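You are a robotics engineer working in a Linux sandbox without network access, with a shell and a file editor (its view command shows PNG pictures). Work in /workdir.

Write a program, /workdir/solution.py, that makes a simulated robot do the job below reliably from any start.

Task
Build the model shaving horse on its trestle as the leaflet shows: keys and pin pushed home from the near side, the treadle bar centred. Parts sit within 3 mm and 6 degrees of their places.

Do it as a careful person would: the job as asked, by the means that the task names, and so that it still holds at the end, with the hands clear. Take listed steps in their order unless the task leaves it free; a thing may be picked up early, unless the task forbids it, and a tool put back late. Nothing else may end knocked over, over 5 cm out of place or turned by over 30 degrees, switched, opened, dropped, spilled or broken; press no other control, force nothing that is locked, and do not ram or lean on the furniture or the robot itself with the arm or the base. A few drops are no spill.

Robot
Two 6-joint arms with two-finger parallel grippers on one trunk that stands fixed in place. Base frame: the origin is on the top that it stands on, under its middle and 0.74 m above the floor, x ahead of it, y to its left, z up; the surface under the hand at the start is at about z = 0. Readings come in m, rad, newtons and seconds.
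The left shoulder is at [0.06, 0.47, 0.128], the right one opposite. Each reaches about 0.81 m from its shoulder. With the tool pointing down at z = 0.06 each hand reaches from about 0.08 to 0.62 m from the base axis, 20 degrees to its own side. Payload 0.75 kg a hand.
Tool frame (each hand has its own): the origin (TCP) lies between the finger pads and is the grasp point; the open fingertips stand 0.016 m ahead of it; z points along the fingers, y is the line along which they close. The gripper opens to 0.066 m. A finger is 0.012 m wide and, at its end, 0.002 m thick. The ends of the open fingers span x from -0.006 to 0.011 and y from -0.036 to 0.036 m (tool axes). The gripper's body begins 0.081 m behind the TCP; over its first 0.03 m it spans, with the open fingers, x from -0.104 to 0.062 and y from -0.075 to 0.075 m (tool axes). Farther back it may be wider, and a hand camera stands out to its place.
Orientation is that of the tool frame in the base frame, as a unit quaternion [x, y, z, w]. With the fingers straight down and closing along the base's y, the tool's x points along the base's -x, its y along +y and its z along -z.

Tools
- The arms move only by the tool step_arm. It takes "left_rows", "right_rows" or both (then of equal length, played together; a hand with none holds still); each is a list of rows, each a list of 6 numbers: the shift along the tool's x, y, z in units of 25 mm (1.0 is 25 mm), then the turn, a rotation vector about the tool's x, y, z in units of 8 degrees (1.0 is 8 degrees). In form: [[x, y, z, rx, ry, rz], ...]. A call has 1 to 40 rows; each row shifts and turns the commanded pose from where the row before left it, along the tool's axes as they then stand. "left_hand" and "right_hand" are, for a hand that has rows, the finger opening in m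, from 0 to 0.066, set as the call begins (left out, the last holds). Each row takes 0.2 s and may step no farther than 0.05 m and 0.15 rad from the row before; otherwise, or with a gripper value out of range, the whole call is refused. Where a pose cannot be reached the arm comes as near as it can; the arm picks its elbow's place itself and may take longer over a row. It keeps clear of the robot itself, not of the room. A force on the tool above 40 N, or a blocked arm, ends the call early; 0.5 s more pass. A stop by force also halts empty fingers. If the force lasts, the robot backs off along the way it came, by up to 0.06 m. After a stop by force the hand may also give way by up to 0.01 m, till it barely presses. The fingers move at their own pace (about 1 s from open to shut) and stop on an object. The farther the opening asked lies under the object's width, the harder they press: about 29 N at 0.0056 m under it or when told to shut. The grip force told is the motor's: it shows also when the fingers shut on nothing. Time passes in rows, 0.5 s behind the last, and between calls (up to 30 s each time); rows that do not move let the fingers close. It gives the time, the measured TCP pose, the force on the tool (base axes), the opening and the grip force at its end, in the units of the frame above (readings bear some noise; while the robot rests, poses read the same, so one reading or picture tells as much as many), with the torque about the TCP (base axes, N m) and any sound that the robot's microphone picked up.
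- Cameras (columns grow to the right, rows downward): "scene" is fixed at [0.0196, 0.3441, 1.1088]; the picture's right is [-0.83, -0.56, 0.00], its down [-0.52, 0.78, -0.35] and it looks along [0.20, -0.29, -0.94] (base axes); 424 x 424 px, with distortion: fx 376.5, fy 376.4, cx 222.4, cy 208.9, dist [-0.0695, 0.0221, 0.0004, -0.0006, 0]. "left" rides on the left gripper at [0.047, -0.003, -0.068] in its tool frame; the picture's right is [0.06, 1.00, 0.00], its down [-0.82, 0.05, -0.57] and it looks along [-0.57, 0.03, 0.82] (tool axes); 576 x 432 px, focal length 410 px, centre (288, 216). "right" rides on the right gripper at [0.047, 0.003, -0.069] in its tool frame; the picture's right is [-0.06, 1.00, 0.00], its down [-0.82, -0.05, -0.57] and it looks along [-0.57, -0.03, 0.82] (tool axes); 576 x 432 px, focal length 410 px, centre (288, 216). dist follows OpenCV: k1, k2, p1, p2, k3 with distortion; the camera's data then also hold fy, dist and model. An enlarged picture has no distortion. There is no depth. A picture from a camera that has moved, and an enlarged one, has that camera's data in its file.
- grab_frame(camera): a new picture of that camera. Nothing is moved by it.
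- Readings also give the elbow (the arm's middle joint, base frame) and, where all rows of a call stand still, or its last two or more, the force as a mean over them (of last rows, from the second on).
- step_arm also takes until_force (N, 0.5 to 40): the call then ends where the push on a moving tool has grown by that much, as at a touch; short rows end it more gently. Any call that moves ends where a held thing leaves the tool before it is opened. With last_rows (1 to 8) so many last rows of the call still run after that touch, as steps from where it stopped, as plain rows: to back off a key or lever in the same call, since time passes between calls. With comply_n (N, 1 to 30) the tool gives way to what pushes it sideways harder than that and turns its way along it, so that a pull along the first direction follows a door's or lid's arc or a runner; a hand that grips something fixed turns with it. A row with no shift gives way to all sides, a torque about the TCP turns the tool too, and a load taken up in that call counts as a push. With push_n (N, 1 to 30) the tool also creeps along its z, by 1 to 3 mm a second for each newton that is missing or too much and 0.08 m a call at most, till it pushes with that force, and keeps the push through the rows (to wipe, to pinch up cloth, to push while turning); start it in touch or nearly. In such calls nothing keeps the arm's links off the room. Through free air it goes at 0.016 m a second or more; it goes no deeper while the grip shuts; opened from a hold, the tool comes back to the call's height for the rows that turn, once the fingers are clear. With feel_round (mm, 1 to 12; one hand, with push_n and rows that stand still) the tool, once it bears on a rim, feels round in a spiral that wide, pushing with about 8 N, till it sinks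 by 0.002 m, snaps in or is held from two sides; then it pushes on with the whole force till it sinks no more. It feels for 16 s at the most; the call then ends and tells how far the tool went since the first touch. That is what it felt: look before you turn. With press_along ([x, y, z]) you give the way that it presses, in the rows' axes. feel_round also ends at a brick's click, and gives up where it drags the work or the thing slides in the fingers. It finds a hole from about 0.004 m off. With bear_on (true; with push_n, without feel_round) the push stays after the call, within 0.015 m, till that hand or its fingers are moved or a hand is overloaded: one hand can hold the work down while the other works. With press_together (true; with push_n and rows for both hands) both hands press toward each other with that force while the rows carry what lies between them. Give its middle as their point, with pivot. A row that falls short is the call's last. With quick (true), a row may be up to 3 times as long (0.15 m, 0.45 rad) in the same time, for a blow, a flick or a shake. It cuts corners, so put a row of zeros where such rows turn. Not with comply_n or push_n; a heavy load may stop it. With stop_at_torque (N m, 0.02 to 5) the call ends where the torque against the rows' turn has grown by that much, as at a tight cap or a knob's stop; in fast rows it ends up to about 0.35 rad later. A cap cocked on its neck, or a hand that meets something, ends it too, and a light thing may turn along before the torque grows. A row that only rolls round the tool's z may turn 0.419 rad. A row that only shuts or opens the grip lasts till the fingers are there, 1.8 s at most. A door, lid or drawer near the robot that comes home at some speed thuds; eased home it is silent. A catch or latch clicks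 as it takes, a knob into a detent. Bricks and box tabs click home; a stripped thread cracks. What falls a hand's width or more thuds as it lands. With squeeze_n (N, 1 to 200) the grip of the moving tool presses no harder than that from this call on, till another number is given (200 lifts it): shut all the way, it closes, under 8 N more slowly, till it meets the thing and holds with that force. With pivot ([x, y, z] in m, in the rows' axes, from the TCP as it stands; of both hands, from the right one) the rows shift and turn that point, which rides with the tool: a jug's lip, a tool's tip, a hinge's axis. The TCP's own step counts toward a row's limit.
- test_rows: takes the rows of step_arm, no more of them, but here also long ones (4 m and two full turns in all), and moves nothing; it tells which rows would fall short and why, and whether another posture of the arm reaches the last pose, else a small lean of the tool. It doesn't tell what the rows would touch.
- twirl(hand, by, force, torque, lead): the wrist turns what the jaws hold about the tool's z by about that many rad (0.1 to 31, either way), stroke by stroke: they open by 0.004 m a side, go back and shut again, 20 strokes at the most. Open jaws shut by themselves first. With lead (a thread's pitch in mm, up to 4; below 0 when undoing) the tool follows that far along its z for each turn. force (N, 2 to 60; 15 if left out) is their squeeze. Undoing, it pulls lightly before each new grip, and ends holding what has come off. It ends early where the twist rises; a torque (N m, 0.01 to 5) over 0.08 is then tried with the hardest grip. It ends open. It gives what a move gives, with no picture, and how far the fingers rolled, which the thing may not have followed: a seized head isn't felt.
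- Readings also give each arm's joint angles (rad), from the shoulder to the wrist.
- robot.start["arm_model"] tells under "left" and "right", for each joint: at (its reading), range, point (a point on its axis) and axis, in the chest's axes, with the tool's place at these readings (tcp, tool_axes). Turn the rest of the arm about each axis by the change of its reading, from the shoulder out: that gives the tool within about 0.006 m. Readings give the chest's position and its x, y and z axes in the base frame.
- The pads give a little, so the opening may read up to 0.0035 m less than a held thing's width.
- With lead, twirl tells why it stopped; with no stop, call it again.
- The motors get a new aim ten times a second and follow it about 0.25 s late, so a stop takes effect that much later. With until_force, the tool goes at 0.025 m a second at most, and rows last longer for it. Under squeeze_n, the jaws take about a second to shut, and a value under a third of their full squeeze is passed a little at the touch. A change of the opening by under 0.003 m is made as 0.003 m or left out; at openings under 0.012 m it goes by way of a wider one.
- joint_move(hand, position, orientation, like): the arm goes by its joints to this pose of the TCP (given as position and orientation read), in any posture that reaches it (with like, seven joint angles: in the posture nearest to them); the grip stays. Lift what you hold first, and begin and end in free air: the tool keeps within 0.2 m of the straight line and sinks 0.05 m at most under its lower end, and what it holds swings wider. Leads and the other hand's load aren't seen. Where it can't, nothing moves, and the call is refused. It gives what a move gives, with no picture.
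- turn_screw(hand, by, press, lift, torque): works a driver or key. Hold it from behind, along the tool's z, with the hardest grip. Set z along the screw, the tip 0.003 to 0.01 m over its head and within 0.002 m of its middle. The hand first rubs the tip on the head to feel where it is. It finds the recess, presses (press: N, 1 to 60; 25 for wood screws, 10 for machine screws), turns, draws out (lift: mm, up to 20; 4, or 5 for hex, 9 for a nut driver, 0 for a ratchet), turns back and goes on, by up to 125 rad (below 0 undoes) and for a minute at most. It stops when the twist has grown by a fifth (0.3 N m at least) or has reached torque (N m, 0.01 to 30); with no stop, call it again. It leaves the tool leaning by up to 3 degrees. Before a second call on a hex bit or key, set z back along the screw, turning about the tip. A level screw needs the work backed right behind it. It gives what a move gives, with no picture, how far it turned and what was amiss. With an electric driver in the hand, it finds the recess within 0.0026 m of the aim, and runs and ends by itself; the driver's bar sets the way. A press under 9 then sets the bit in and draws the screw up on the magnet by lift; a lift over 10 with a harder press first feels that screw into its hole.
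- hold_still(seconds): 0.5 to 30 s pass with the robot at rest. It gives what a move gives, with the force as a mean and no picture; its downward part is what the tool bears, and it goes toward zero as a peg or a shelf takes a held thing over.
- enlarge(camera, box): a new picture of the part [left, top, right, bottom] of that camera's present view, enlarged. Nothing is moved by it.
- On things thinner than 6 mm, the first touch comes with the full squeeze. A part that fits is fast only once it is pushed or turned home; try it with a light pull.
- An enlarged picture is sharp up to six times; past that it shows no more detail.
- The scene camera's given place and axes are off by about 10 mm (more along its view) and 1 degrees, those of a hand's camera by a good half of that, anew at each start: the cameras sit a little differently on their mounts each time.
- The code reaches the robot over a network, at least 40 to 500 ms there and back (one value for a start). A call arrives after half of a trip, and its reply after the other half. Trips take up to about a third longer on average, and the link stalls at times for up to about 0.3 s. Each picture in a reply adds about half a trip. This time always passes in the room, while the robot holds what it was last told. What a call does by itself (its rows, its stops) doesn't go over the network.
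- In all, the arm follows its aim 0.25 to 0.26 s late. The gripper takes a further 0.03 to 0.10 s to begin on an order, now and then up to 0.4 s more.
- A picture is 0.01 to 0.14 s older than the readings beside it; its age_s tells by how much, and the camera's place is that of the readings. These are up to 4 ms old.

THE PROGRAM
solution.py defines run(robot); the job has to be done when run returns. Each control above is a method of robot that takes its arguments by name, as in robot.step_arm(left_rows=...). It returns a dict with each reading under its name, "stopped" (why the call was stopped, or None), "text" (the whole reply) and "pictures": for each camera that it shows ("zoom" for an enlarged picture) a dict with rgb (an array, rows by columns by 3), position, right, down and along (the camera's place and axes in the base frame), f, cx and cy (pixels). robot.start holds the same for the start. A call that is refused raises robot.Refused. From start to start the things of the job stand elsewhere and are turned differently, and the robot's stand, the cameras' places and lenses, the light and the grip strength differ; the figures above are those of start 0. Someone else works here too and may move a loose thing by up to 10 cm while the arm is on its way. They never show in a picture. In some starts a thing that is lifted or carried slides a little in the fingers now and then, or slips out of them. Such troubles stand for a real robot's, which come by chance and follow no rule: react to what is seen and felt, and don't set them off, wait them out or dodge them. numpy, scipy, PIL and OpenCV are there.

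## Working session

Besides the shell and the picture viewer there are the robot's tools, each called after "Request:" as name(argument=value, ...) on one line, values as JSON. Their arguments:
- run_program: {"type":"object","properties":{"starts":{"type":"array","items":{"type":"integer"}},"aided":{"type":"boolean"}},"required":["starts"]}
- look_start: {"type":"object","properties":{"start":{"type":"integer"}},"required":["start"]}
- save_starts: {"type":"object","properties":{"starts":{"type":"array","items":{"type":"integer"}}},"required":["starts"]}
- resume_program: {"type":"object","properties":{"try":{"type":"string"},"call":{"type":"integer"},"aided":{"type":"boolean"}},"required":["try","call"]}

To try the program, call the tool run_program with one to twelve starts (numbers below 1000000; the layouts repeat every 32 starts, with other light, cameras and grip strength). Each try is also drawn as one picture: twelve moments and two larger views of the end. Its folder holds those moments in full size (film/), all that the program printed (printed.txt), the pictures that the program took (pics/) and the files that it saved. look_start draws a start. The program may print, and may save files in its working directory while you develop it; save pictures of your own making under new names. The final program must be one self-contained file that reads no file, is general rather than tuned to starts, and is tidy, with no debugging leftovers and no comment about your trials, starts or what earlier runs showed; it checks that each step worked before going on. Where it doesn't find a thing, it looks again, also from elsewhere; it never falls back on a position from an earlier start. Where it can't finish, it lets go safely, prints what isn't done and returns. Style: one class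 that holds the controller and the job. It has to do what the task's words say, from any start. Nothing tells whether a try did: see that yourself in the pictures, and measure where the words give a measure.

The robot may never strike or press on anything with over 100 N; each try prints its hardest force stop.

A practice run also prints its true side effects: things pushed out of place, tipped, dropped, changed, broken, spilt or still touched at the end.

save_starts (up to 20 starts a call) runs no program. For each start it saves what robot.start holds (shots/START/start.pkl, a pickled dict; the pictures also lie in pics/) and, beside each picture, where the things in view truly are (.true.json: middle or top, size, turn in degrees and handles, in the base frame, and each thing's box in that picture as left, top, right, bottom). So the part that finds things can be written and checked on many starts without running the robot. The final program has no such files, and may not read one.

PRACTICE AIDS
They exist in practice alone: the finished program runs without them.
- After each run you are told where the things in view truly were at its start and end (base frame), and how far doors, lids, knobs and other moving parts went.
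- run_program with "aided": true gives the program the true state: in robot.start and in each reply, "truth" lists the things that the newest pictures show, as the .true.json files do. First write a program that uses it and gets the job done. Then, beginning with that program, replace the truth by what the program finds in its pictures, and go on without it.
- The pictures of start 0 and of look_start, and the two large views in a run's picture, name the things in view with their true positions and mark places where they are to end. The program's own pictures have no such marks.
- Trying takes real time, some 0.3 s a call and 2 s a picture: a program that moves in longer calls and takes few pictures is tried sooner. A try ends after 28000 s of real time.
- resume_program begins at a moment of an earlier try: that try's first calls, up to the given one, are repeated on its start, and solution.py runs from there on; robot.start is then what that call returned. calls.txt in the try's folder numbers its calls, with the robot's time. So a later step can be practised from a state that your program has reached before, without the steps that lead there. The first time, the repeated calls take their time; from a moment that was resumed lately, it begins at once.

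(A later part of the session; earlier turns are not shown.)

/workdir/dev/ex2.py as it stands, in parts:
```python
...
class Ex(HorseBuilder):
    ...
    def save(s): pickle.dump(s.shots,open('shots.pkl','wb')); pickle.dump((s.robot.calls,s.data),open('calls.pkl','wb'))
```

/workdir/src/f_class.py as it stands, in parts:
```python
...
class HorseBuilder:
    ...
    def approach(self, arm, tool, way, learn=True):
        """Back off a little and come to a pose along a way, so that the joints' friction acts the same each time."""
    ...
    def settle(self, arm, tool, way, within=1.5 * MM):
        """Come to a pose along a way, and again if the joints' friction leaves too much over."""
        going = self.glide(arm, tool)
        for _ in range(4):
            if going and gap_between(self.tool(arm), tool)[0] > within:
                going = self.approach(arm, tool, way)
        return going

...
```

```bash
cd /workdir && cat src/i_*.py src/j_*.py; cat dev/hook.py
```

```text
    # ------------------------------------------------------------ measuring hands, parts and the model against each other

    def arm_freedom(self, arm, scale=1.0):
        return freedom(self.tool(arm)[:3, 3], 3 * MM * scale, 1 * DEG * scale)

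    def grip_freedom(self, arm, scale=1.0):
        tool = self.tool(arm)
        return freedom(tool[:3, 3], np.multiply([2, 0.6, 2], MM * scale), np.multiply([1, 2.5, 1], DEG * scale), tool[:3, :3])

    def anew(self, view):
        """A view of the resting arms, placed by what is now known of them."""
        return self.placed(changed(view, arms=self.arms))

    def locate(self, thing, view, frame):
        """Fit a resting part near a pose to a view; the result also tells how to fix the arm, and if the part is there."""
        model, view = thing.kind.model, self.anew(view)
        level = min(np.abs(frame[2, :3] - rest[2, :3]).max() for rest in thing.kind.rests) < 0.06 or len(thing.kind.same) > 2
        rest = resting_freedom(model, frame, 3 * MM, 3 * DEG, 0.5 * MM, (0.5 if level else 3) * DEG)
        error = self.arm_freedom(view.arm)
        reach = int(np.clip(4 * MM * view.focal / project(view, rest.centre)[1], 10, 22))
        result = best_fit([view], [body(model, frame, error, rest)], self.solids([thing]), reach, 8, 0.75)
        fix = inverse(moved(np.eye(4), error, result.amounts[:6]))
        found = fix @ result.frames[0]
        colour = agreement([(view, self.signs([view], [thing])[0])], model, result.frames[0])
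        return changed(result, frames=[found], fix=fix, colour=colour, there=result.share > 0.4 and colour > 0.25)

    def fit_grip(self, arm, view, least=0.0):
        """Measure how a part lies in a hand, from that hand's own view; a slip counts from a least size on."""
        view, best = self.anew(view), None
        for scale, reach, tries in ((1, 12, 3), (4, 22, 12)):
            held = body(arm.load.kind.model, self.tool(arm) @ arm.grip, self.grip_freedom(arm, scale))
            result = best_fit([view], [held], (), reach, tries, arm.grip_share)
            best = result if best is None or result.merit > 1.05 * best.merit else best
            if best.share >= arm.grip_share:
                break
        arm.grip_share, (shift, angle) = min(0.9 * best.share, 0.7), gap_between(held.frame, best.frames[0])
        if shift + 0.02 * angle > least:
            arm.grip = inverse(self.tool(arm)) @ best.frames[0]

    def assembly(self, count):
        """Bodies for the trestle and the first parts on it, each at its seat and with its play."""
        frame = self.trestle.frame
        bodies = [body(TRESTLE.model, frame, resting_freedom(TRESTLE.model, frame, 1 * MM, 0.3 * DEG))]
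        for step in LEAFLET_STEPS[:count]:
            parent = bodies[step.on]
            frame = parent.frame @ step.seat
            play = freedom(place(frame, step.kind.model.middle), step.play[:3], step.play[3:], parent.frame[:3, :3])
            bodies.append(body(step.kind.model, frame, *parent.freedoms, play))
        return bodies

    def fit_camera(self, view):
        """Fix an arm by how its camera sees what is built; tells whether that was recognised."""
        view, error = self.anew(view), self.arm_freedom(view.arm, 1.3)
        bodies = [body(thing.kind.model, thing.frame, error) for thing in self.built]
        result = best_fit([view], bodies, self.solids(self.built), 16, 10, 0.65)
        if result.share > 0.42:
            view.arm.fix = inverse(moved(np.eye(4), error, result.amounts)) @ view.arm.fix
        return result.share > 0.42

    def fit_all(self, thing, views):
        """Fit both hands, what is built and one more part, held or not, to views; tells whether all was recognised."""
        views = [changed(self.anew(view), freedoms=[self.arm_freedom(view.arm, 0.7)]) for view in views]
        bodies, holder = self.assembly(len(self.built) - 1), next((view for view in views if view.arm.load), None)
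        if holder:
            arm = holder.arm
            bodies.append(body(thing.kind.model, self.tool(arm) @ arm.grip, *holder.freedoms, self.grip_freedom(arm, 0.6)))
        else:
            bodies.append(body(thing.kind.model, thing.frame, freedom(place(thing.frame, thing.kind.tip), 1.5 * MM, 1.5 * DEG)))
        result = best_fit(views, bodies, self.solids([*self.built, thing]), 6, 3, 0.6)
        if min(result.share, result.shares[-1]) < 0.4:
            return False
        for view, fitted in zip(views, result.views):
            view.arm.fix = fitted.frame @ inverse(view.frame) @ view.arm.fix
        for each, frame in zip([*self.built, thing], result.frames):
            each.frame = frame
        if holder:
            arm.grip = inverse(self.tool(arm)) @ thing.frame
        return True

    def measure(self, arm, thing, focus):
        """Measure a part against what is built, from the hand at work and from the one that looks on."""
        views = [self.look(arm), self.look(self.other(arm), focus, WINDOW)]
        if arm.load:
            self.fit_grip(arm, views[0], 1.8 * MM)
        for view in views:
            if gap_between(view.arm.fix, np.eye(4))[0] == 0:
                self.fit_camera(view)
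        return self.fit_all(thing, views) or (all([self.fit_camera(view) for view in views]) and self.fit_all(thing, views))

    def insight(self, view, thing, frame, focus):
        """How much a view tells of a part at a pose with regard to what is built, as information on a twist at the focus."""
        scene = [(thing.kind.model, frame), *[(each.kind.model, each.frame) for each in self.built]]
        others, sums = self.solids([thing, *self.built]), np.zeros((2, 6, 6)) + np.eye(6) / (5 * MM) ** 2
        for k, (model, frame) in enumerate(scene):
            edges = visible_edges(view, model, frame, [*scene[:k], *scene[k + 1:], *others], 12)
            points, _, pull = edge_shifts(view, frame, edges)
            rows = np.c_[pull, np.cross(points - focus, pull) / 0.05] * edges.weight[:, None] / 1.5
            sums[min(k, 1)] += rows.T @ rows
        return np.linalg.inv(np.linalg.inv(sums).sum(0) + np.eye(6) * (0.1 * MM) ** 2)

    def look_on(self, worker, thing, focus, poses):
        """Bring the free arm's camera to where it best shows a held part meet its place, clear of the part's poses."""
        arm, tools = self.other(worker), poses @ inverse(worker.grip)
        postures = np.r_[joints_for(worker.chain, np.r_[tools, tools[-1:] @ RETREAT]), worker.joints[None]]
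        centres, radii = self.balls(worker, postures[np.isfinite(postures).all(1)])
        grid = np.array(list(itertools.product(np.arange(0, 360, 15) * DEG, np.array([3, 12, 24, 38, 55]) * DEG,
                                               (0.17, 0.23, 0.31, 0.42), np.arange(-150, 181, 30) * DEG)))
        numbers, cameras, stands = self.viewpoints(arm, focus, grid, (centres.reshape(-1, 3), np.tile(radii, len(centres))), GLANCES)
        costs = (2 * grid[numbers, 2] + 0.02 / joint_room(stands) - 2 * np.sum(cameras[:, :3, 2] * unit(focus - cameras[:, :3, 3]), 1)
                 + thing.failures * self.random.uniform(0, 0.3, len(numbers)))
        order = np.argsort(costs)
        order = order[np.sort(np.unique(numbers[order] // 48, return_index=True)[1])]
        lens = lens_of(self.robot.start['pictures'][worker.name])
        for frame, tool, posture in zip(poses[1:], tools[1:], postures[1:]):
            own = Record(frame=tool @ worker.mount, blockers=[(fingers(worker.gap), tool)], balls=None, **lens)
            known = self.insight(own, thing, frame, focus) + np.eye(6) / (3 * MM) ** 2
            for k in order:
                view = changed(own, frame=cameras[k], focal=grid[numbers[k], 2] * lens['centre'][1] / WINDOW,
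                               blockers=own.blockers + [(fingers(arm.gap), cameras[k] @ inverse(arm.mount))],
                               balls=arm_balls(worker.chain, posture, HAND_BALLS))
                view.centre = 2 * view.centre - project(view, focus)[0]
                costs[k] += np.log(np.trace(np.linalg.inv(known + self.insight(view, thing, frame, focus)))) / 2
        return any(self.travel(arm, stands[k]) for k in order[np.argsort(costs[order])][:4])

    # ------------------------------------------------------------ handling parts

    def holds(self, arm):
        """Whether a hand still has its part; if not, the part counts as lost below it."""
        if arm.load and arm.gap < 0.4 * arm.width:
            arm.load.frame, arm.load.state = self.tool(arm) @ arm.grip, 'lost'
            arm.load = None
            self.set_fingers(arm, opening_for(arm.width))
        return bool(arm.load)

    def sight(self, arm, thing):
        """Measure a part against the hand that comes for it; tells whether it is where it was."""
        view, before = self.look(arm), thing.frame
        if thing.state == 'started':
            return self.fit_camera(view) and self.fit_all(thing, [view])
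        result = self.locate(thing, view, thing.frame)
        if result.there:
            thing.frame, arm.fix = result.frames[0], result.fix @ arm.fix
        else:
            thing.state = 'lost'
        return result.there and gap_between(before, thing.frame)[0] < 12 * MM

    def pick(self, arm, thing, grip):
        """Take a part with a grip, and lift it if it is loose; tells whether it is then in the hand."""
        tool, arm.width = grip.tools[0], grip.widths[0]
        self.park(self.other(arm))
        if not (self.travel(arm, joints_for(arm.chain, thing.frame @ tool @ RETREAT), opening_for(arm.width))
                and self.sight(arm, thing)):
            return False
        way = (thing.frame @ tool)[:3, 2]
        if not (self.settle(arm, thing.frame @ tool @ at(z=-25), way, 2.5 * MM) and self.glide(arm, thing.frame @ tool @ at(z=-4))
                and self.sight(arm, thing) and self.settle(arm, thing.frame @ tool, way)):
            self.withdraw(arm)
            return False
        self.set_fingers(arm, 0.0)
        if not -5 * MM < arm.gap - arm.width < 4 * MM:
            self.set_fingers(arm, opening_for(arm.width))
            self.withdraw(arm)
            return False
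        arm.grip = inverse(self.tool(arm)) @ thing.frame
        arm.grip = shifted(arm.grip, -place(arm.grip, tool[:3, 3])[1] * Y)
        arm.load, arm.grip_share, loose, thing.state = thing, 0.7, thing.state == 'loose', 'held'
        if loose:
            self.glide(arm, shifted(self.tool(arm), LIFT))
        if self.holds(arm):
            self.fit_grip(arm, self.look(arm))
        return self.holds(arm)

    def withdraw(self, arm):
        self.relax(arm)
        self.glide(arm, self.tool(arm) @ RETREAT)

    def release(self, arm, state):
        """Let go of a part that is borne by something, and draw the hand back."""
        self.relax(arm)
        arm.load.frame, arm.load.state = self.tool(arm) @ arm.grip, state
        arm.load = None
        self.set_fingers(arm, opening_for(arm.width))
        self.withdraw(arm)

    def put_down(self, arm, legs=()):
        """Lay a held part on the table, if possible where one of the legs can take it up."""
        thing = arm.load
        held = (arm, grip_set([inverse(arm.grip)], [arm.width], [0.0]))
        self.park(self.other(arm))
        for _ in range(3):
            spots, grips = self.free_spots(thing), grips_on(thing.kind.name)
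            for choices in ([[leg] for leg in legs], [[(each, grips)] for each in self.arms], [[]]):
                cost, spot, _ = min([(np.inf, None, None)] + [self.best_spot(thing, spots, [held, *more]) for more in choices],
                                    key=lambda result: result[0])
                if np.isfinite(cost):
                    break
            if spot is not None and self.travel(arm, joints_for(arm.chain, shifted(spot, LIFT) @ inverse(arm.grip))):
                if self.holds(arm):
                    self.fit_grip(arm, self.look(arm))
                    self.settle(arm, shifted(spot, 10 * MM * Z) @ inverse(arm.grip), -Z, 2.5 * MM)
                    self.glide(arm, shifted(spot, -5 * MM * Z) @ inverse(arm.grip), 3 * MM)
                if self.holds(arm):
                    self.release(arm, 'loose')
                    thing.frame = pose(np.r_[thing.frame[:2, 3], spot[2, 3]], spot[:3, :3])
            if not self.holds(arm):
                return

    def on_way(self, stroke, depth):
        """The pose that a stroke's part should have at a depth."""
        step = stroke.step
        rise = step.rise * np.clip(depth / step.gates[0], 0, 1) * Z
        return shifted(self.homes(step)[stroke.home], self.way_out(step, stroke.side) * depth + rise)

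    def progress(self, stroke, thing):
        """A part's depth, and how far its tip and its bearing are off its way."""
        tip = thing.kind.tip
        depth = (place(thing.frame, tip) - place(self.on_way(stroke, 0), tip)) @ self.way_out(stroke.step, stroke.side)
        wanted = self.on_way(stroke, depth)
        return depth, np.linalg.norm(place(thing.frame, tip) - place(wanted, tip)), gap_between(thing.frame, wanted)[1]

    def line_up(self, arm, stroke, depth):
        """Bring the free arm to watch a stroke, and the held part before its hole; gives the point watched, or None."""
        thing, step = arm.load, stroke.step
        focus = place(self.homes(step)[0], thing.kind.tip) + self.way_out(step, stroke.side) * step.watched
        if depth is None:
            first = [shifted(self.on_way(stroke, step.gates[0] + STANDOFF), HEADROOM), self.on_way(stroke, step.gates[0] + HOVER)]
            self.park(arm)
        else:
            first = [self.on_way(stroke, depth)] * 2
        ready = (self.look_on(arm, thing, focus, np.array([*first, self.on_way(stroke, stroke.end)]))
                 and self.fit_camera(self.look(self.other(arm), focus, WINDOW))
                 and (depth is not None or self.travel(arm, joints_for(arm.chain, first[0] @ inverse(arm.grip)))))
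        return focus if ready else None

    def insert(self, arm, stroke, focus):
        """Work the held part along its way to a stroke's end, measuring it after each move; tells whether it got there."""
        thing, step = arm.load, stroke.step
        way, seated = -self.way_out(step, stroke.side), stroke.end == 0 and thing.kind is not BAR
        tolerance, stalls, goal = 0.7 * MM, 0, np.inf
        for _ in range(45):
            if stalls > 5 or not (self.holds(arm) and self.measure(arm, thing, focus)):
                return False
            depth, astray, askew = self.progress(stroke, thing)
            if (goal < 0 and depth < step.home) if seated else abs(depth - stroke.end) < (2.5 if stroke.end else 0.8) * MM:
                return True
            stalled, goal = depth > max(goal, stroke.end) + (3 if goal > 0 else 0) * MM, np.inf
            stalls += stalled
            gate = step.gates[depth > step.gates - 4 * MM].max(initial=-np.inf)
            if depth > gate + 25 * MM > 0:
                going = self.glide(arm, self.on_way(stroke, max(gate + 12 * MM, depth - 30 * MM)) @ inverse(arm.grip))
            elif gate > 0 and (stalled or depth > gate + 2 * HOVER or astray + 0.02 * askew > tolerance):
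                tolerance += 0.07 * MM
                going = not stalled or self.glide(arm, shifted(self.tool(arm), -way * (gate + HOVER - depth)))
                going = going and self.approach(arm, self.on_way(stroke, gate + HOVER) @ inverse(arm.grip), way)
            elif gate > 0:
                tolerance, goal = 0.7 * MM, gate - 7 * MM
                going = self.glide(arm, shifted(self.tool(arm), way * (depth - goal)), 3 * MM)
            elif stalled or depth < stroke.end:
                going = self.approach(arm, self.on_way(stroke, max(depth + 1 * MM, stroke.end)) @ inverse(arm.grip), way, False)
            else:
                goal = max(depth - 14 * MM, -(5 + 1.5 * stalls) * MM if seated else stroke.end)
                going = self.glide(arm, self.on_way(stroke, goal) @ inverse(arm.grip), 3 * MM)
            stalls += 2 * (not going)
        return False

    def carry_out(self, arm, stroke, depth):
        """Insert the held part, let it go and check it; if it will not go in, lay it down again."""
        thing, step = arm.load, stroke.step
        for _ in range(2):
            focus = self.line_up(arm, stroke, depth)
            arrived = focus is not None and self.insert(arm, stroke, focus)
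            if not self.holds(arm):
                return
            thing.frame, thing.failures = self.tool(arm) @ arm.grip, thing.failures + (not arrived)
            depth, astray, _ = self.progress(stroke, thing)
            if arrived or (astray < 20 * MM and depth < step.borne):
                self.release(arm, 'started')
                return self.check(arm, thing, stroke)
            if astray < 20 * MM and depth < step.gates[0] + STANDOFF:
                self.glide(arm, shifted(self.tool(arm), self.way_out(step, stroke.side) * (step.gates[0] + STANDOFF - depth)))
            depth = None
        self.put_down(arm)

    def check(self, arm, thing, stroke):
        """See how a part that was let go sits, and count it as built if it is in its place."""
        thing.side = stroke.side
        if not self.measure(arm, thing, place(thing.frame, thing.kind.tip)):
            thing.state = 'lost'
            return
        thing.depth, astray, askew = self.progress(stroke, thing)
        if abs(thing.depth) < stroke.step.home + 0.5 * MM and astray < 2.5 * MM and askew < 5 * DEG:
            thing.state = 'built'
            self.built.append(thing)

    # ------------------------------------------------------------ the job

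    def advance(self, step):
        """Make one attempt at a step: take a part, and put it in or lay it down better."""
        parts = [thing for thing in self.things if thing.kind is step.kind and thing.state != 'built']
        started = [thing for thing in parts if thing.state == 'started']
        if started:
            thing, depth = started[0], started[0].depth
            plan = self.plan_onward(thing, step)
        else:
            for thing in parts:
                if thing.state == 'lost':
                    self.search(thing)
            known = [thing for thing in parts if thing.frame is not None] or [thing for thing in parts[:1] if self.search(thing)]
            if not known:
                return
            strokes, depth = self.first_strokes(known[0], step), None
            thing = known[0] if len(known) == 1 else min(known, key=lambda each: self.plan(each, strokes).cost + 3 * each.failures)
            if not self.inspect(thing):
                thing.state = 'lost'
                return
            plan = self.plan(thing, strokes)
        if not (np.isfinite(plan.cost) and self.pick(plan.arm, thing, plan.grip)):
            thing.failures += 1
        elif plan.stroke:
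            self.carry_out(plan.arm, plan.stroke, depth)
        else:
            self.put_down(plan.arm, self.finishing_legs(thing, strokes))

    def build(self, number):
        """Do one step of the leaflet; tells whether its part is in place."""
        for _ in range(12):
            if any(arm.load for arm in self.arms):
                break
            self.advance(LEAFLET_STEPS[number])
            if len(self.built) > number + 1:
                return True
        return False

    def run(self):
        if self.explore():
            all(self.build(number) for number in range(len(LEAFLET_STEPS)))
        for arm in self.arms:
            if arm.load:
                self.put_down(arm)
            self.park(arm)
        missing = [step.kind.name for step in LEAFLET_STEPS[len(self.built) - 1:]]
        print('Not in place: ' + ', '.join(missing) + '.' if missing else 'The shaving horse is built.')


def run(robot):
    HorseBuilder(robot).run()
"""Dev harness: logs, saves overlays and checkpoints around the real solution code."""
import sys,os,io,glob,time,pickle,traceback
import numpy as np
def install(G,opts):
    B=G['HorseBuilder']; cv2=G['cv2']; MM=.001; DEG=np.pi/180
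    np.set_printoptions(precision=1,suppress=True,linewidth=200)
    S=type('S',(),dict(n=opts.get('n0',0),t0=time.time(),depth=0,log=None,truth=[],k=0,last=None,views=0))
    def P(*a):
        if S.log is None: S.log=open('log.txt','w')
        print(f'[{S.n} {time.time()-S.t0:.0f}s]'+' '*S.depth,*a,file=S.log); S.log.flush()
    class Spy:
        def __init__(s,r): s._r=r; s.start=r.start; s.Refused=r.Refused
        def __getattr__(s,n):
            def f(**k):
                r=getattr(s._r,n)(**k); S.n+=1
                if r.get('truth'): S.truth=r['truth']
                if r.get('stopped'): P('STOP',r['stopped'])
                for l in r.get('text','').split('\n'):
                    if any(w in l for w in('reach','leant','sound','heard','microphone')): P('TEXT',l[:220])
                return r
            return f
    def overlay(view,items,others=()):
        im=view.rgb.copy()
        for i,(m,f) in enumerate(items):
            e=G['visible_edges'](view,m,f,[x for j,x in enumerate(items) if j!=i]+list(others),pitch=3)
            q=np.round(e.pixels).astype(int); im[q[:,1],q[:,0]]=(0,255,255) if i==len(items)-1 else (255,0,255)
        return im
    bf=G['best_fit']
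    def best_fit(views,bodies,others=(),*a,**k):
        r=bf(views,bodies,others,*a,**k); S.last=r; S.args=(views,bodies,others); return r
    G['best_fit']=best_fit
    def shot(name):
        r=S.last; views,bodies,others=S.args; os.makedirs('ov',exist_ok=True); S.k+=1
        ims=[overlay(v,[(b.model,f) for b,f in zip(bodies,r.frames)],others) for v in r.views]
        h=max(i.shape[0] for i in ims); ims=[np.pad(i,((0,h-i.shape[0]),(0,0),(0,0))) for i in ims]
        cv2.imwrite(f'ov/{S.k:03d}_{name}.jpg',np.concatenate(ims,1)[...,::-1],[1,92]); return f'#{S.k}'
    def tw(a,b): t=G['twist_between'](a,b); return f'{t[:3]/MM}{t[3:]/DEG}'
    def brief(x):
        if hasattr(x,'drawn'): return x.name[0].upper()
        if hasattr(x,'state'): return f'{x.kind.name}:{x.state}'+('' if x.frame is None else f'@{x.frame[:3,3]*100}')
        if isinstance(x,(int,float,str,np.floating)): return f'{x:.4g}' if not isinstance(x,str) else x
        return ''
    def wrap(name,after=None,enter=False):
        f=getattr(B,name)
        def g(self,*a,**k):
            if enter: P('>',name,*[b for b in map(brief,a) if b])
            pre={x.name:(self.tool(x),getattr(x,'grip',None)) for x in self.arms}
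            S.depth+=enter; t=time.time()
            try: r=f(self,*a,**k)
            finally: S.depth-=enter
            m=after(self,r,pre,*a) if after else ''
            if m is not None: P('<' if enter else '-',name,r if isinstance(r,(bool,np.bool_)) else '',m,f'({time.time()-t:.0f}s)' if time.time()-t>6 else '')
            return r
        setattr(B,name,g)
    for n in('explore','search','inspect','pick','put_down','insert','release','build'): wrap(n,enter=True)
    wrap('check',lambda s,r,p,a,t,st:f'{brief(t)} prog {np.array(s.progress(st,t))*[1000,1000,57.3]}')
    wrap('find',lambda s,r,p,t,v:brief(t))
    wrap('travel',lambda s,r,p,a,*x:None if r else brief(a))
    wrap('watch',lambda s,r,p,a,*x:None if r else brief(a))
    wrap('look_on',lambda s,r,p,a,t,f,ps:f'eye {((s.tool(s.other(a))@s.other(a).mount)[:3,3]-f)*100}')
    wrap('learn_arms',lambda s,r,p,*a:f'{s.trestle.frame[:2,3]*100} {G["yaw_of"](s.trestle.frame)/DEG:.1f}')
    wrap('find_walls',lambda s,r,p,*a:f'{s.walls*100}')
    wrap('locate',lambda s,r,p,t,v,f:f'{shot("loc")} sh {r.share:.2f} col {r.colour:.2f} m {r.merit:.0f} d {tw(f,r.frames[0])} arm {tw(s.tool(v.arm),r.fix@s.tool(v.arm))}')
    wrap('fit_grip',lambda s,r,p,a,v,*x:None if a.grip is p[a.name][1] and S.last.share>.6 else f'sh {S.last.share:.2f} gap {a.gap*1000:.1f} {tw(p[a.name][1],a.grip)}'+shot("grip"))
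    wrap('fit_camera',lambda s,r,p,v:f'{brief(v.arm)} {shot("cam") if S.last.share<0.6 or opts.get("all") else ""} sh {S.last.share:.2f} {tw(p[v.arm.name][0],s.tool(v.arm))}')
    wrap('fit_all',lambda s,r,p,t,vs:f'{shot("all")} sh {S.last.share:.2f}/{S.last.shares[-1]:.2f} hits {S.last.hits[:,-1].round()}{S.last.hits[:,:-1].sum(1).round()} arm {tw(p[vs[0].arm.name][0],s.tool(vs[0].arm))}')
    wrap('glide',lambda s,r,p,a,t,*x:f'{brief(a)} by {(t[:3,3]-p[a.name][0][:3,3])/MM} left {tw(s.tool(a),t)}')
    wrap('approach',lambda s,r,p,a,t,*x:f'{brief(a)} left {tw(s.tool(a),t)}')
    def prog(s,r,p,st,t):
        w=s.on_way(st,r[0]); K=s.trestle.frame[:3,:3].T
        return f'depth {r[0]/MM:.1f} off {K@(G["place"](t.frame,t.kind.tip)-G["place"](w,t.kind.tip))/MM} ang {K@G["twist_between"](w,t.frame)[3:]/DEG}'
    wrap('progress',prog)
    def plan(s,r,p,t,*a):
        if not np.isfinite(r.cost): return brief(t)+' NONE'
        T=t.frame@r.grip.tools[0]
        return f'{brief(t)} {brief(r.arm)} cost {r.cost:.1f} at {r.grip.tools[0][:3,3]/MM} z {T[:3,2]} w {r.grip.widths[0]/MM:.0f} '+(f'side {r.stroke.side} end {r.stroke.end/MM:.0f}' if r.stroke else 'relay')
    wrap('plan',plan); wrap('plan_onward',plan)
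    kinds={k.name:k for k in G['KIT']}
    class Pk(pickle.Pickler):
        def persistent_id(s,o):
            if isinstance(o,G['Record']) and hasattr(o,'rests'): return o.name
    class Un(pickle.Unpickler):
        def persistent_load(s,n): return kinds[n]
    adv=B.advance
    def advance(self,step):
        S.n0=S.n; self.robot.hold_still(seconds=0.5)
        if S.truth: pickle.dump(S.truth,open(f'truth{S.n}.pkl','wb'))
        Pk(open(f'state{S.n}.pkl','wb')).dump({k:v for k,v in vars(self).items() if k!='robot'}); P('=== checkpoint',S.n,step.kind.name)
        if os.path.exists('/tmp/stop') or len(self.built)-1>=opts.get('upto',99): raise KeyboardInterrupt
        return adv(self,step)
    B.advance=advance
    def run(robot):
        spy=Spy(robot); os.environ['OMP_NUM_THREADS']='1'; cv2.setNumThreads(1)
        try:
            if opts.get('state'):
                e=B.__new__(B); vars(e).update(Un(open(opts['state'],'rb')).load()); e.robot=spy
                pics=Un(open(os.path.dirname(opts['state'])+'/start.pkl','rb')).load(); spy.start=pics
                pickle.dump(pics,open('start.pkl','wb'))
                for a in e.arms: a.bias=getattr(a,'bias',np.zeros(6))
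                B.explore=lambda s:True; b=B.build
                B.build=lambda s,n: n<len(s.built)-1 or b(s,n)
            else:
                pickle.dump(robot.start,open('start.pkl','wb')); e=B(spy)
            if 'main' in opts: opts['main'](e,P,S)
            else: e.run()
        except KeyboardInterrupt: P('stopped')
        except Exception: P(traceback.format_exc()); print('CRASH')
        P('END')
    G['run']=run; G['Un']=Un; S.G=G
```

```bash
cd /workdir
ls runs/024_start3/pics | grep zoom | sed -n 1,400p | tr '\n' ' ' | head -c 3000; echo; ./lg 024 625 700 | head -60
```

```text
211_zoom.json 211_zoom.png 226_zoom.json 226_zoom.png 229_zoom.json 229_zoom.png 232_zoom.json 232_zoom.png 235_zoom.json 235_zoom.png 238_zoom.json 238_zoom.png 241_zoom.json 241_zoom.png 244_zoom.json 244_zoom.png 248_zoom.json 248_zoom.png 251_zoom.json 251_zoom.png 257_zoom.json 257_zoom.png 262_zoom.json 262_zoom.png 264_zoom.json 264_zoom.png 290_zoom.json 290_zoom.png 300_zoom.json 300_zoom.png 302_zoom.json 302_zoom.png 329_zoom.json 329_zoom.png 331_zoom.json 331_zoom.png 349_zoom.json 349_zoom.png 353_zoom.json 353_zoom.png 356_zoom.json 356_zoom.png 359_zoom.json 359_zoom.png 362_zoom.json 362_zoom.png 365_zoom.json 365_zoom.png 368_zoom.json 368_zoom.png 371_zoom.json 371_zoom.png 374_zoom.json 374_zoom.png 377_zoom.json 377_zoom.png 383_zoom.json 383_zoom.png 388_zoom.json 388_zoom.png 390_zoom.json 390_zoom.png 420_zoom.json 420_zoom.png 422_zoom.json 422_zoom.png 439_zoom.json 439_zoom.png 442_zoom.json 442_zoom.png 445_zoom.json 445_zoom.png 448_zoom.json 448_zoom.png 451_zoom.json 451_zoom.png 454_zoom.json 454_zoom.png 457_zoom.json 457_zoom.png 460_zoom.json 460_zoom.png 463_zoom.json 463_zoom.png 466_zoom.json 466_zoom.png 469_zoom.json 469_zoom.png 472_zoom.json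 472_zoom.png 476_zoom.json 476_zoom.png 479_zoom.json 479_zoom.png 483_zoom.json 483_zoom.png 486_zoom.json 486_zoom.png 489_zoom.json 489_zoom.png 492_zoom.json 492_zoom.png 495_zoom.json 495_zoom.png 498_zoom.json 498_zoom.png 502_zoom.json 502_zoom.png 506_zoom.json 506_zoom.png 509_zoom.json 509_zoom.png 512_zoom.json 512_zoom.png 516_zoom.json 516_zoom.png 519_zoom.json 519_zoom.png 522_zoom.json 522_zoom.png 526_zoom.json 526_zoom.png 529_zoom.json 529_zoom.png 532_zoom.json 532_zoom.png 535_zoom.json 535_zoom.png 539_zoom.json 539_zoom.png 542_zoom.json 542_zoom.png 546_zoom.json 546_zoom.png 550_zoom.json 550_zoom.png 553_zoom.json 553_zoom.png 556_zoom.json 556_zoom.png 576_zoom.json 576_zoom.png 585_zoom.json 585_zoom.png 587_zoom.json 587_zoom.png 615_zoom.json 615_zoom.png 617_zoom.json 617_zoom.png 633_zoom.json 633_zoom.png 636_zoom.json 636_zoom.png 639_zoom.json 639_zoom.png 642_zoom.json 642_zoom.png 645_zoom.json 645_zoom.png 648_zoom.json 648_zoom.png 651_zoom.json 651_zoom.png 654_zoom.json 654_zoom.png 657_zoom.json 657_zoom.png 660_zoom.json 660_zoom.png 664_zoom.json 664_zoom.png 667_zoom.json 667_zoom.png 670_zoom.json 670_zoom.png 673_zoom.json 673_zoom.png 679_zoom.json 679_zoom.png 683_zoom.json 683_zoom.png 685_zoom.json 685_zoom.png 698_zoom.json 698_zoom.png 700_zoom.json 700_zoom.png 719_zoom.json 719_zoom.png 721_zoom.json 721_zoom.png 734_zoom.json 734_zoom.png 736_zoom.json 736_zoom.png 751_zoom.json 751_zoom.png 755_zoom.json 755_zoom.png 758_zoom.json 758_zoom.png 761_zoom.json 761_zoom.png 764_zoom.json 764_zoom.png 767_zoom.json 767_zoom.png 770_zoom.json 770_zoom.png 773_zoom.json 773_zoom.png 776_zoom.json 776_zoom.png 779_zoom.json 779_zoom.png 782_zoom.json 782_zoom.png 785_zoom.json 785_zoom.png 789_zoom.json 789_zoom.png 792
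625 === checkpoint 625 lever
625 > inspect lever:loose@[44.5 31.3 0.6]
628 locate #135 sh 0.86 col 0.93 m 119 d [0.2 -0.1 0.][0. 0.1 1.4] arm [-0.4 0.2 -0.6][-0.1 -0.1 -0.1] 
628 locate #136 sh 0.83 col 0.93 m 105 d [0.5 -0.2 -0.][0. 0. 1.3] arm [-0.5 0.2 0.1][0. 0.1 -0.1] 
630 < inspect 
630 plan lever:loose@[44.5 31.3 0.6] L cost 0.7 at [0. 0. 172.] z [-0. 0.4 -0.9] w 14 side 1 end 0 
630 > pick L lever:loose@[44.5 31.3 0.6]
633 locate #137 sh 0.78 col 0.00 m 52 d [-0.6 0.5 0.1][0.1 -0. -0.7] arm [0.6 -0.4 -2.3][-0.4 -0.1 0.1] 
633 < pick False 
634 === checkpoint 634 lever
634 > search lever:lost@[44.5 31.3 0.6]
639 find lever:loose@[44.4 31.3 0.7] 
639 < search 
639 > inspect lever:loose@[44.4 31.3 0.7]
642 locate #138 sh 0.85 col 0.93 m 119 d [0.3 -0.3 0.][0.1 0.1 0.2] arm [-0.4 0.4 -0.2][-0.1 -0. 0.] 
642 locate #139 sh 0.82 col 0.93 m 104 d [0.4 -0.3 0.][0.1 0.1 0.1] arm [-0.6 0.5 -0.3][-0.1 -0.2 0.] 
644 < inspect 
644 plan lever:loose@[44.4 31.3 0.7] L cost 0.6 at [0. 0. 172.] z [0. -0.4 -0.9] w 14 side 1 end 0 
644 > pick L lever:loose@[44.4 31.3 0.7]
647 locate #140 sh 0.84 col 0.44 m 63 d [-0.3 0.5 0.1][-0. -0. -1.] arm [0.3 -0.5 -2.4][0.1 0.1 0.1] 
648 glide L by [2.7 -7.8 -18.1] left [4.2 -1.9 -4.5][0.1 0.4 -0.] 
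649 approach L left [4.1 -1.8 -4.1][-0.1 0.4 -0.3] 
650 approach L left [1. -0.8 -1.6][-0.1 0.2 0.] 
651 glide L by [1.1 -8.7 -21.] left [-0.2 -0.3 -1.6][-0.1 0.2 0.] 
652 locate #141 sh 0.77 col -0.00 m 87 d [0.3 0. -0.][-0.1 -0.2 -0.4] arm [0. -0.1 0.5][0.2 0.7 0.] 
654 glide L by [0.1 15. 37.1] left [-0.6 -2.2 -5.7][0.1 0.9 -0.2] 
654 < pick False 
655 === checkpoint 655 lever
655 > search lever:lost@[44.4 31.3 0.7]
660 find lever:loose@[44.4 31.3 0.7] 
660 < search (6s)
660 > inspect lever:loose@[44.4 31.3 0.7]
663 locate #142 sh 0.85 col 0.92 m 119 d [0.5 -0.3 -0.][0. 0.1 -0.2] arm [-0.6 0.3 0.1][-0. -0.1 0.] 
663 locate #143 sh 0.82 col 0.93 m 102 d [0.5 -0.3 -0.][0. 0. -0.] arm [-0.6 0.3 0.2][0. 0. 0.] 
665 < inspect 
665 plan lever:loose@[44.5 31.3 0.7] L cost 0.7 at [0. 0. 172.] z [0. -0.5 -0.9] w 14 side 1 end 0 
665 > pick L lever:loose@[44.5 31.3 0.7]
668 locate #144 sh 0.88 col 0.15 m 147 d [-0.1 0.4 0.][0.1 -0. -0.6] arm [0.2 -0.2 -1.3][-0.3 0. 0.1] 
668 < pick False 
669 === checkpoint 669 lever
669 > search lever:lost@[44.5 31.3 0.7]
674 find lever:loose@[44.2 31.3 0.7] 
674 < search 
674 > inspect lever:loose@[44.2 31.3 0.7]
677 locate #145 sh 0.85 col 0.93 m 117 d [0.3 -0.2 -0.][0. -0.1 -0.2] arm [-0.1 0.3 0.9][-0.1 0.3 0.1] 
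677 locate #146 sh 0.81 col 0.93 m 100 d [0.3 -0.2 -0.][0.1 -0. -0.4] arm [-0.2 0.3 0.7][-0.2 0.2 0.1] 
679 < inspect 
679 plan lever:loose@[44.3 31.3 0.7] L cost 0.9 at [-3.5 0. 178.1] z [-0. 0.5 -0.9] w 14 side 1 end 0 
679 > pick L lever:loose@[44.3 31.3 0.7]
682 locate #147 sh 0.87 col 0.97 m 87 d [-0.3 0.2 0.][-0.1 -0.1 -1.] arm [0.4 -0.3 -1.3][0.1 0.2 0.1] 
683 glide L by [1.6 8.1 -17.9] left [3.5 -2.7 -3.5][0. 0.1 -0.2] 
684 approach L left [3.7 -1.6 -6.5][0.3 0.6 -0.3] 
685 approach L left [0.7 -0.6 -1.8][0. -0. 0.] 
686 glide L by [0.4 10. -19.9] left [0.8 1. 0.6][0. -0. 0.1] 
687 locate #148 sh 0.89 col 0.94 m 147 d [0. -0. -0.][-0.2 -0. -0.3] arm [-0. -0.2 0.2][0.6 0. 0.] 
688 glide L by [0.7 3.7 -3.1] left [0.1 -0.6 -0.2][0.1 -0.1 -0.2] 
690 glide L by [0. 0. 40.] left [-1.4 0.1 0.6][0. 0.2 -0.1] 
691 fit_grip sh 0.88 gap 13.2 [-1.1 -0.6 0.3][0.2 -0.4 -0.2]#149 
691 < pick (8s)
693 look_on eye [-11.6 -6.9 10.6] (8s)
```

```bash
cd /workdir && python3 - <<'EOF'
from PIL import Image
ims=[Image.open(f'runs/024_start3/pics/{n}_zoom.png').convert('RGB') for n in (683,685,700,721,736,751)]
W,H=576,432
m=Image.new('RGB',(W*3,H*2))
for i,im in enumerate(ims): m.paste(im.resize((W,H)),((i%3)*W,(i//3)*H))
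m.save('/tmp/m.png')
EOF
```

```text
(no output)
```

View /tmp/m.png

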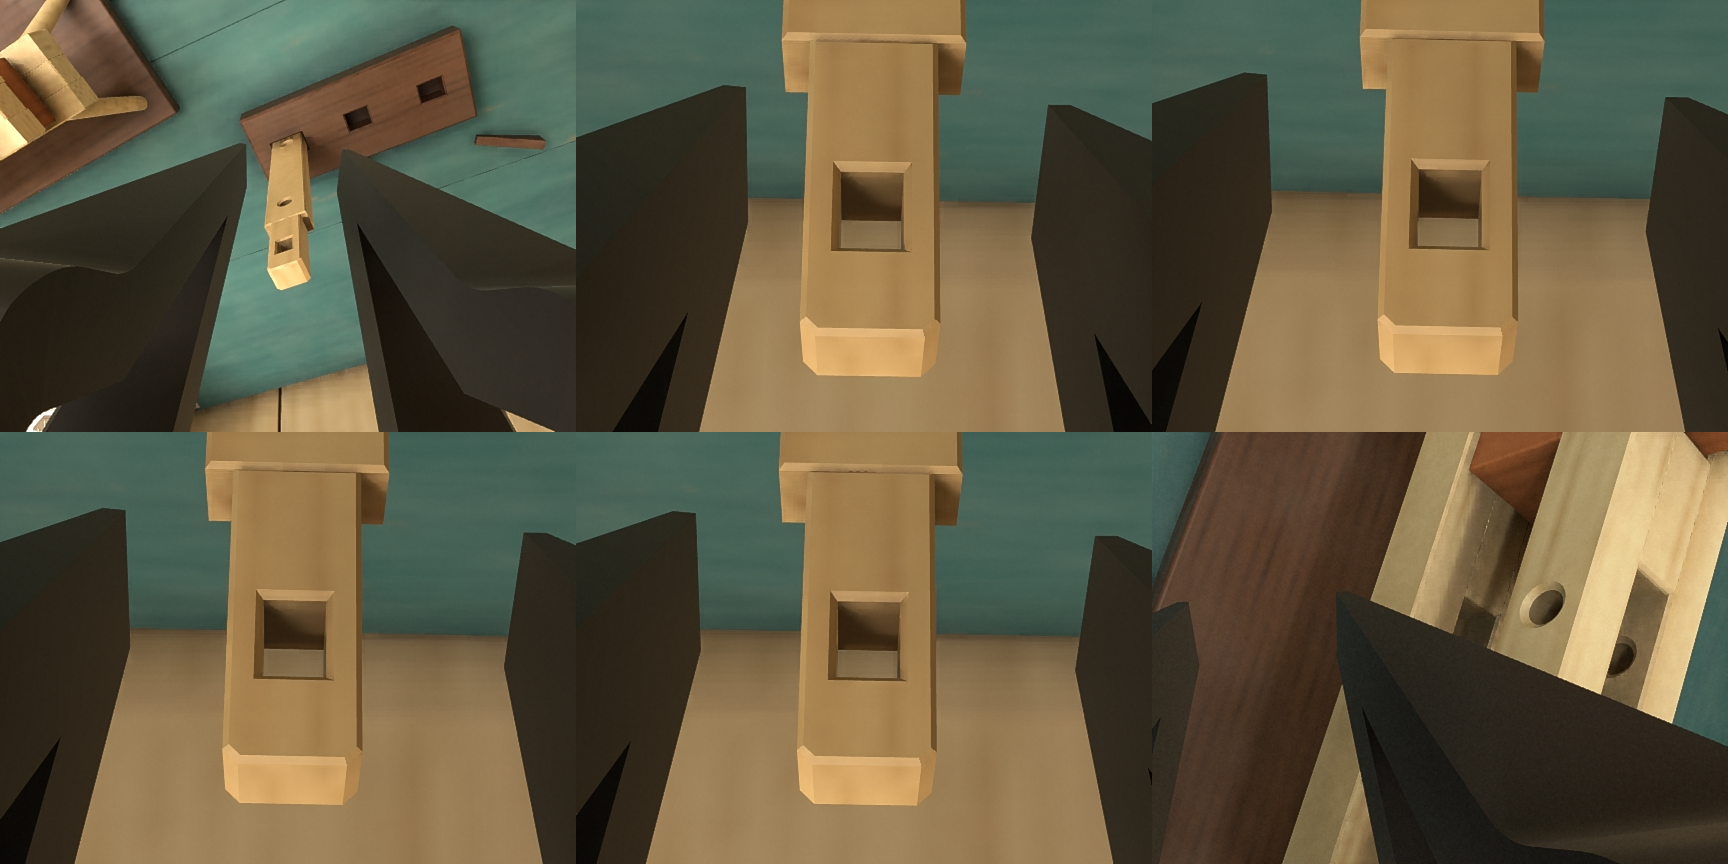

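```bash
cd /workdir && cat tr; ls runs/024_start3/*.pkl | tr '\n' ' '; python3 - <<'EOF'
import pickle,json,numpy as np
for n in (625,765):
    t=pickle.load(open(f'runs/024_start3/truth{n}.pkl','rb'))
    for x in t:
        if 'lever' in str(x.get('name')) or 'trestle' in str(x.get('name')): print(n,x)
for n in (685,755,792):
    j=json.load(open(f'runs/024_start3/pics/{n}_zoom.json')); print(n,{k:j[k] for k in j if k in('position','along')})
EOF
```

```text
#!/usr/bin/env python3
import sys,glob,pickle,numpy as np
np.set_printoptions(precision=1,suppress=True)
fs=sorted(glob.glob(f'/workdir/runs/{sys.argv[1]}*/truth*.pkl'),key=lambda f:int(f.split('truth')[-1][:-4]))
for f in fs:
    n=int(f.split('truth')[-1][:-4])
    if len(sys.argv)>2 and not int(sys.argv[2])<=n<=int(sys.argv[3]): continue
    d=pickle.load(open(f,'rb')); d=d['things'] if isinstance(d,dict) else d
    T=[t for t in d if t['name']=='model trestle']
    if not T: continue
    c=np.array(T[0]['centre']); a=np.radians(T[0]['yaw']); R=np.array([[np.cos(a),np.sin(a),0],[-np.sin(a),np.cos(a),0],[0,0,1]]); c[2]=0
    out=[]
    for t in d:
        p=R@(np.array(t['centre'])-c)*1000
        if t is not T[0] and abs(p[0])<200 and abs(p[1])<70: out.append(f"{t['name'].split()[-1]}{p.round()}{(t['yaw']-T[0]['yaw']+180)%360-180:.0f}/{t['tilt']}".replace('. ',' ').replace('.]',']').replace('  ',' '))
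    print(n,c[:2]*1000,T[0]['yaw'],*out)
runs/024_start3/start.pkl runs/024_start3/state1012.pkl runs/024_start3/state1060.pkl runs/024_start3/state1108.pkl runs/024_start3/state1155.pkl runs/024_start3/state1201.pkl runs/024_start3/state1248.pkl runs/024_start3/state1297.pkl runs/024_start3/state1344.pkl runs/024_start3/state175.pkl runs/024_start3/state222.pkl runs/024_start3/state248.pkl runs/024_start3/state252.pkl runs/024_start3/state284.pkl runs/024_start3/state340.pkl runs/024_start3/state370.pkl runs/024_start3/state521.pkl runs/024_start3/state525.pkl runs/024_start3/state559.pkl runs/024_start3/state625.pkl runs/024_start3/state634.pkl runs/024_start3/state655.pkl runs/024_start3/state669.pkl runs/024_start3/state765.pkl runs/024_start3/state821.pkl runs/024_start3/state920.pkl runs/024_start3/state967.pkl runs/024_start3/truth1012.pkl runs/024_start3/truth1060.pkl runs/024_start3/truth1108.pkl runs/024_start3/truth1155.pkl runs/024_start3/truth1201.pkl runs/024_start3/truth1248.pkl runs/024_start3/truth1297.pkl runs/024_start3/truth1344.pkl runs/024_start3/truth175.pkl runs/024_start3/truth222.pkl runs/024_start3/truth248.pkl runs/024_start3/truth252.pkl runs/024_start3/truth284.pkl runs/024_start3/truth340.pkl runs/024_start3/truth370.pkl runs/024_start3/truth521.pkl runs/024_start3/truth525.pkl runs/024_start3/truth559.pkl runs/024_start3/truth625.pkl runs/024_start3/truth634.pkl runs/024_start3/truth655.pkl runs/024_start3/truth669.pkl runs/024_start3/truth765.pkl runs/024_start3/truth821.pkl runs/024_start3/truth920.pkl runs/024_start3/truth967.pkl 625 {'name': 'model trestle', 'centre': [0.344, 0.025, 0.064], 'size': [0.41, 0.13, 0.128], 'yaw': -84.0, 'tilt': 0, 'foot_top_z': [0.0, 0.128]}
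625 {'name': 'maple lever', 'centre': [0.447, 0.31, 0.105], 'size': [0.026, 0.014, 0.195], 'yaw': -90.0, 'tilt': 0, 'foot_top_z': [0.008, 0.203]}
765 {'name': 'model trestle', 'centre': [0.344, 0.025, 0.064], 'size': [0.41, 0.13, 0.128], 'yaw': -84.0, 'tilt': 0, 'foot_top_z': [0.0, 0.128]}
765 {'name': 'maple lever', 'centre': [0.34, 0.06, 0.116], 'size': [0.026, 0.014, 0.195], 'yaw': 95.0, 'tilt': 0, 'foot_top_z': [0.018, 0.213]}
685 {'position': [0.2778, 0.304, 0.2799], 'along': [0.9308, 0.0303, -0.3643]}
755 {'position': [0.2145, -0.0177, 0.2385], 'along': [0.4889, 0.1838, -0.8528]}
792 {'position': [0.2148, -0.0171, 0.2346], 'along': [0.4868, 0.1821, -0.8543]}
```

```bash
cd /workdir && python3 - <<'EOF'
from PIL import Image
ims=[Image.open(f'runs/024_start3/pics/{n}_zoom.png').convert('RGB') for n in (755,764,773,782,789,792)]
W,H=576,432
m=Image.new('RGB',(W*3,H*2))
for i,im in enumerate(ims): m.paste(im.resize((W,H)),((i%3)*W,(i//3)*H))
m.save('/tmp/m.png')
EOF
```

```text
(no output)
```

View /tmp/m.png

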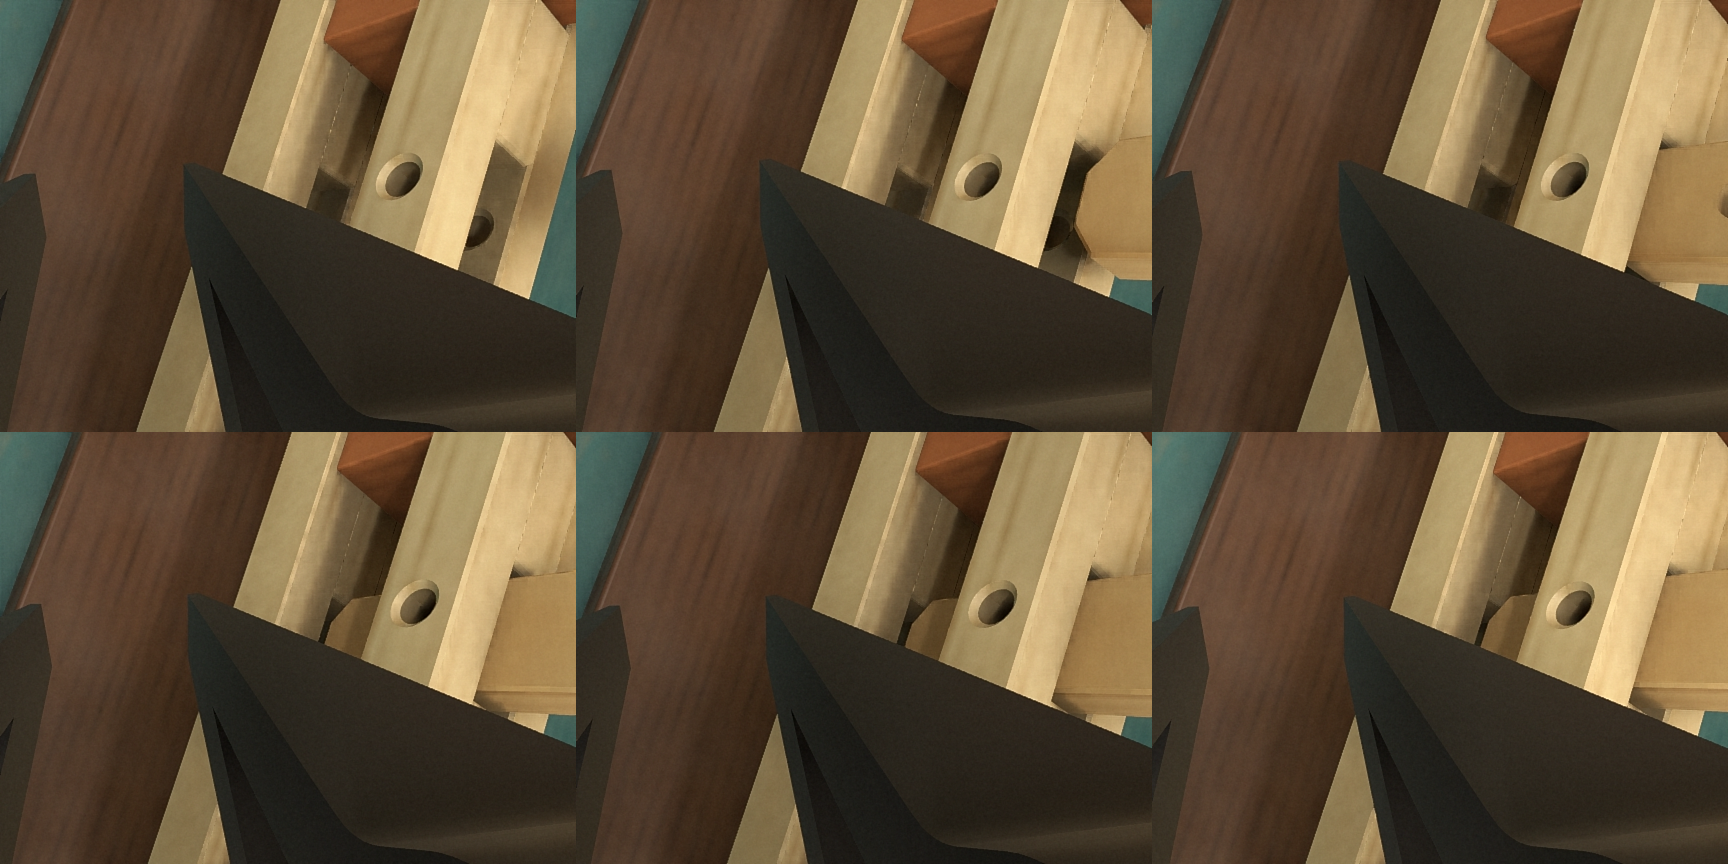

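```bash
cd /workdir && ls runs/024_start3/pics | grep png | awk -F_ '$1>=800 && $1<=900' | tr '\n' ' '; cat dev/core.py | head -60
```

```text
800_left.png 801_zoom.png 803_left.png 804_zoom.png 806_left.png 807_zoom.png 809_left.png 810_zoom.png 812_left.png 813_zoom.png 815_left.png 816_zoom.png 821_left.png 822_zoom.png 827_zoom.png 830_right.png 833_right.png 837_right.png 840_zoom.png 842_right.png 843_zoom.png 845_right.png 846_zoom.png 848_right.png 849_zoom.png 851_right.png 852_zoom.png 854_right.png 855_zoom.png 857_right.png 858_zoom.png 860_right.png 861_zoom.png 863_right.png 864_zoom.png 866_right.png 867_zoom.png 869_right.png 870_zoom.png 872_right.png 873_zoom.png 879_right.png 880_zoom.png 884_left.png 886_left.png 889_left.png 891_left.png 893_left.png 895_left.png 897_left.png 900_right.png import glob,pickle,json,sys,time
_src=''.join(open(f).read() for f in sorted(glob.glob('/workdir/src/*.py')))
exec(compile(_src,'solution_all','exec'))
open('/tmp/solution_all','w').write(_src)
np.set_printoptions(precision=4,suppress=True,linewidth=200)
from PIL import Image
def overlay(view,items,scale=1,pitch=2.5,crop=None):
    im=cv2.resize(view.rgb,None,fx=scale,fy=scale,interpolation=cv2.INTER_CUBIC) if scale!=1 else view.rgb.copy()
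    for i,(m,f) in enumerate(items):
        e=visible_edges(view,m,f,[x for j,x in enumerate(items) if j!=i],pitch=pitch)
        for p,w in zip(e.pixels,e.weight):
            q=np.round((p+0.5)*scale-0.5).astype(int)
            im[q[1],q[0]]=(0,255,255) if w==1 else (255,0,255)
            if scale>1: im[q[1]:q[1]+2,q[0]:q[0]+2]=im[q[1],q[0]]
    return im
def mont(ims,cols,path='/tmp/m.png',names=None):
    w=max(i.shape[1] for i in ims); h=max(i.shape[0] for i in ims)
    W=np.zeros((h*((len(ims)+cols-1)//cols),w*cols,3),np.uint8)
    for k,i in enumerate(ims):
        i=np.ascontiguousarray(i)
        if names: cv2.putText(i,str(names[k]),(3,14),cv2.FONT_HERSHEY_SIMPLEX,0.45,(255,255,0),1)
        W[(k//cols)*h:(k//cols)*h+i.shape[0],(k%cols)*w:(k%cols)*w+i.shape[1]]=i
    Image.fromarray(W).save(path)
def shots(run):
    return {s['name']:s for s in pickle.load(open(glob.glob(f'/workdir/runs/{run}*/shots.pkl')[0],'rb'))}
def plot(series,w=300,h=240,title='',line=False):
    """series: list of (x,y,colour)"""
    im=np.full((h,w,3),255,np.uint8)
    xs=np.concatenate([np.ravel(s[0]) for s in series]); ys=np.concatenate([np.ravel(s[1]) for s in series])
    x0,x1,y0,y1=xs.min(),xs.max()+1e-9,ys.min(),ys.max()+1e-9
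    f=lambda x,y:(int(40+(x-x0)/(x1-x0)*(w-50)),int(h-20-(y-y0)/(y1-y0)*(h-40)))
    if y0<0<y1: cv2.line(im,f(x0,0),f(x1,0),(200,200,200))
    if x0<0<x1: cv2.line(im,f(0,y0),f(0,y1),(200,200,200))
    for x,y,c in series:
        P=[f(a,b) for a,b in zip(x,y)]
        for p in P: cv2.circle(im,p,2,c,-1)
        if line:
            for p,q in zip(P,P[1:]): cv2.line(im,p,q,c)
    for t,p in ((f'{y1:.3g}',(0,24)),(f'{y0:.3g}',(0,h-20)),(f'{x0:.3g}',(35,h-5)),(f'{x1:.3g}',(w-45,h-5)),(title,(60,12))): cv2.putText(im,t,p,0,0.38,(0,0,0))
    return im
```

```bash
cd /workdir && python3 - <<'EOF'
from PIL import Image
ims=[Image.open(f'runs/024_start3/pics/{n}.png').convert('RGB') for n in ('816_zoom','842_right','843_zoom','854_right','873_zoom','880_zoom')]
W,H=576,432
m=Image.new('RGB',(W*3,H*2))
for i,im in enumerate(ims): m.paste(im.resize((W,H)),((i%3)*W,(i//3)*H))
m.save('/tmp/m.png')
EOF
```

```text
(no output)
```

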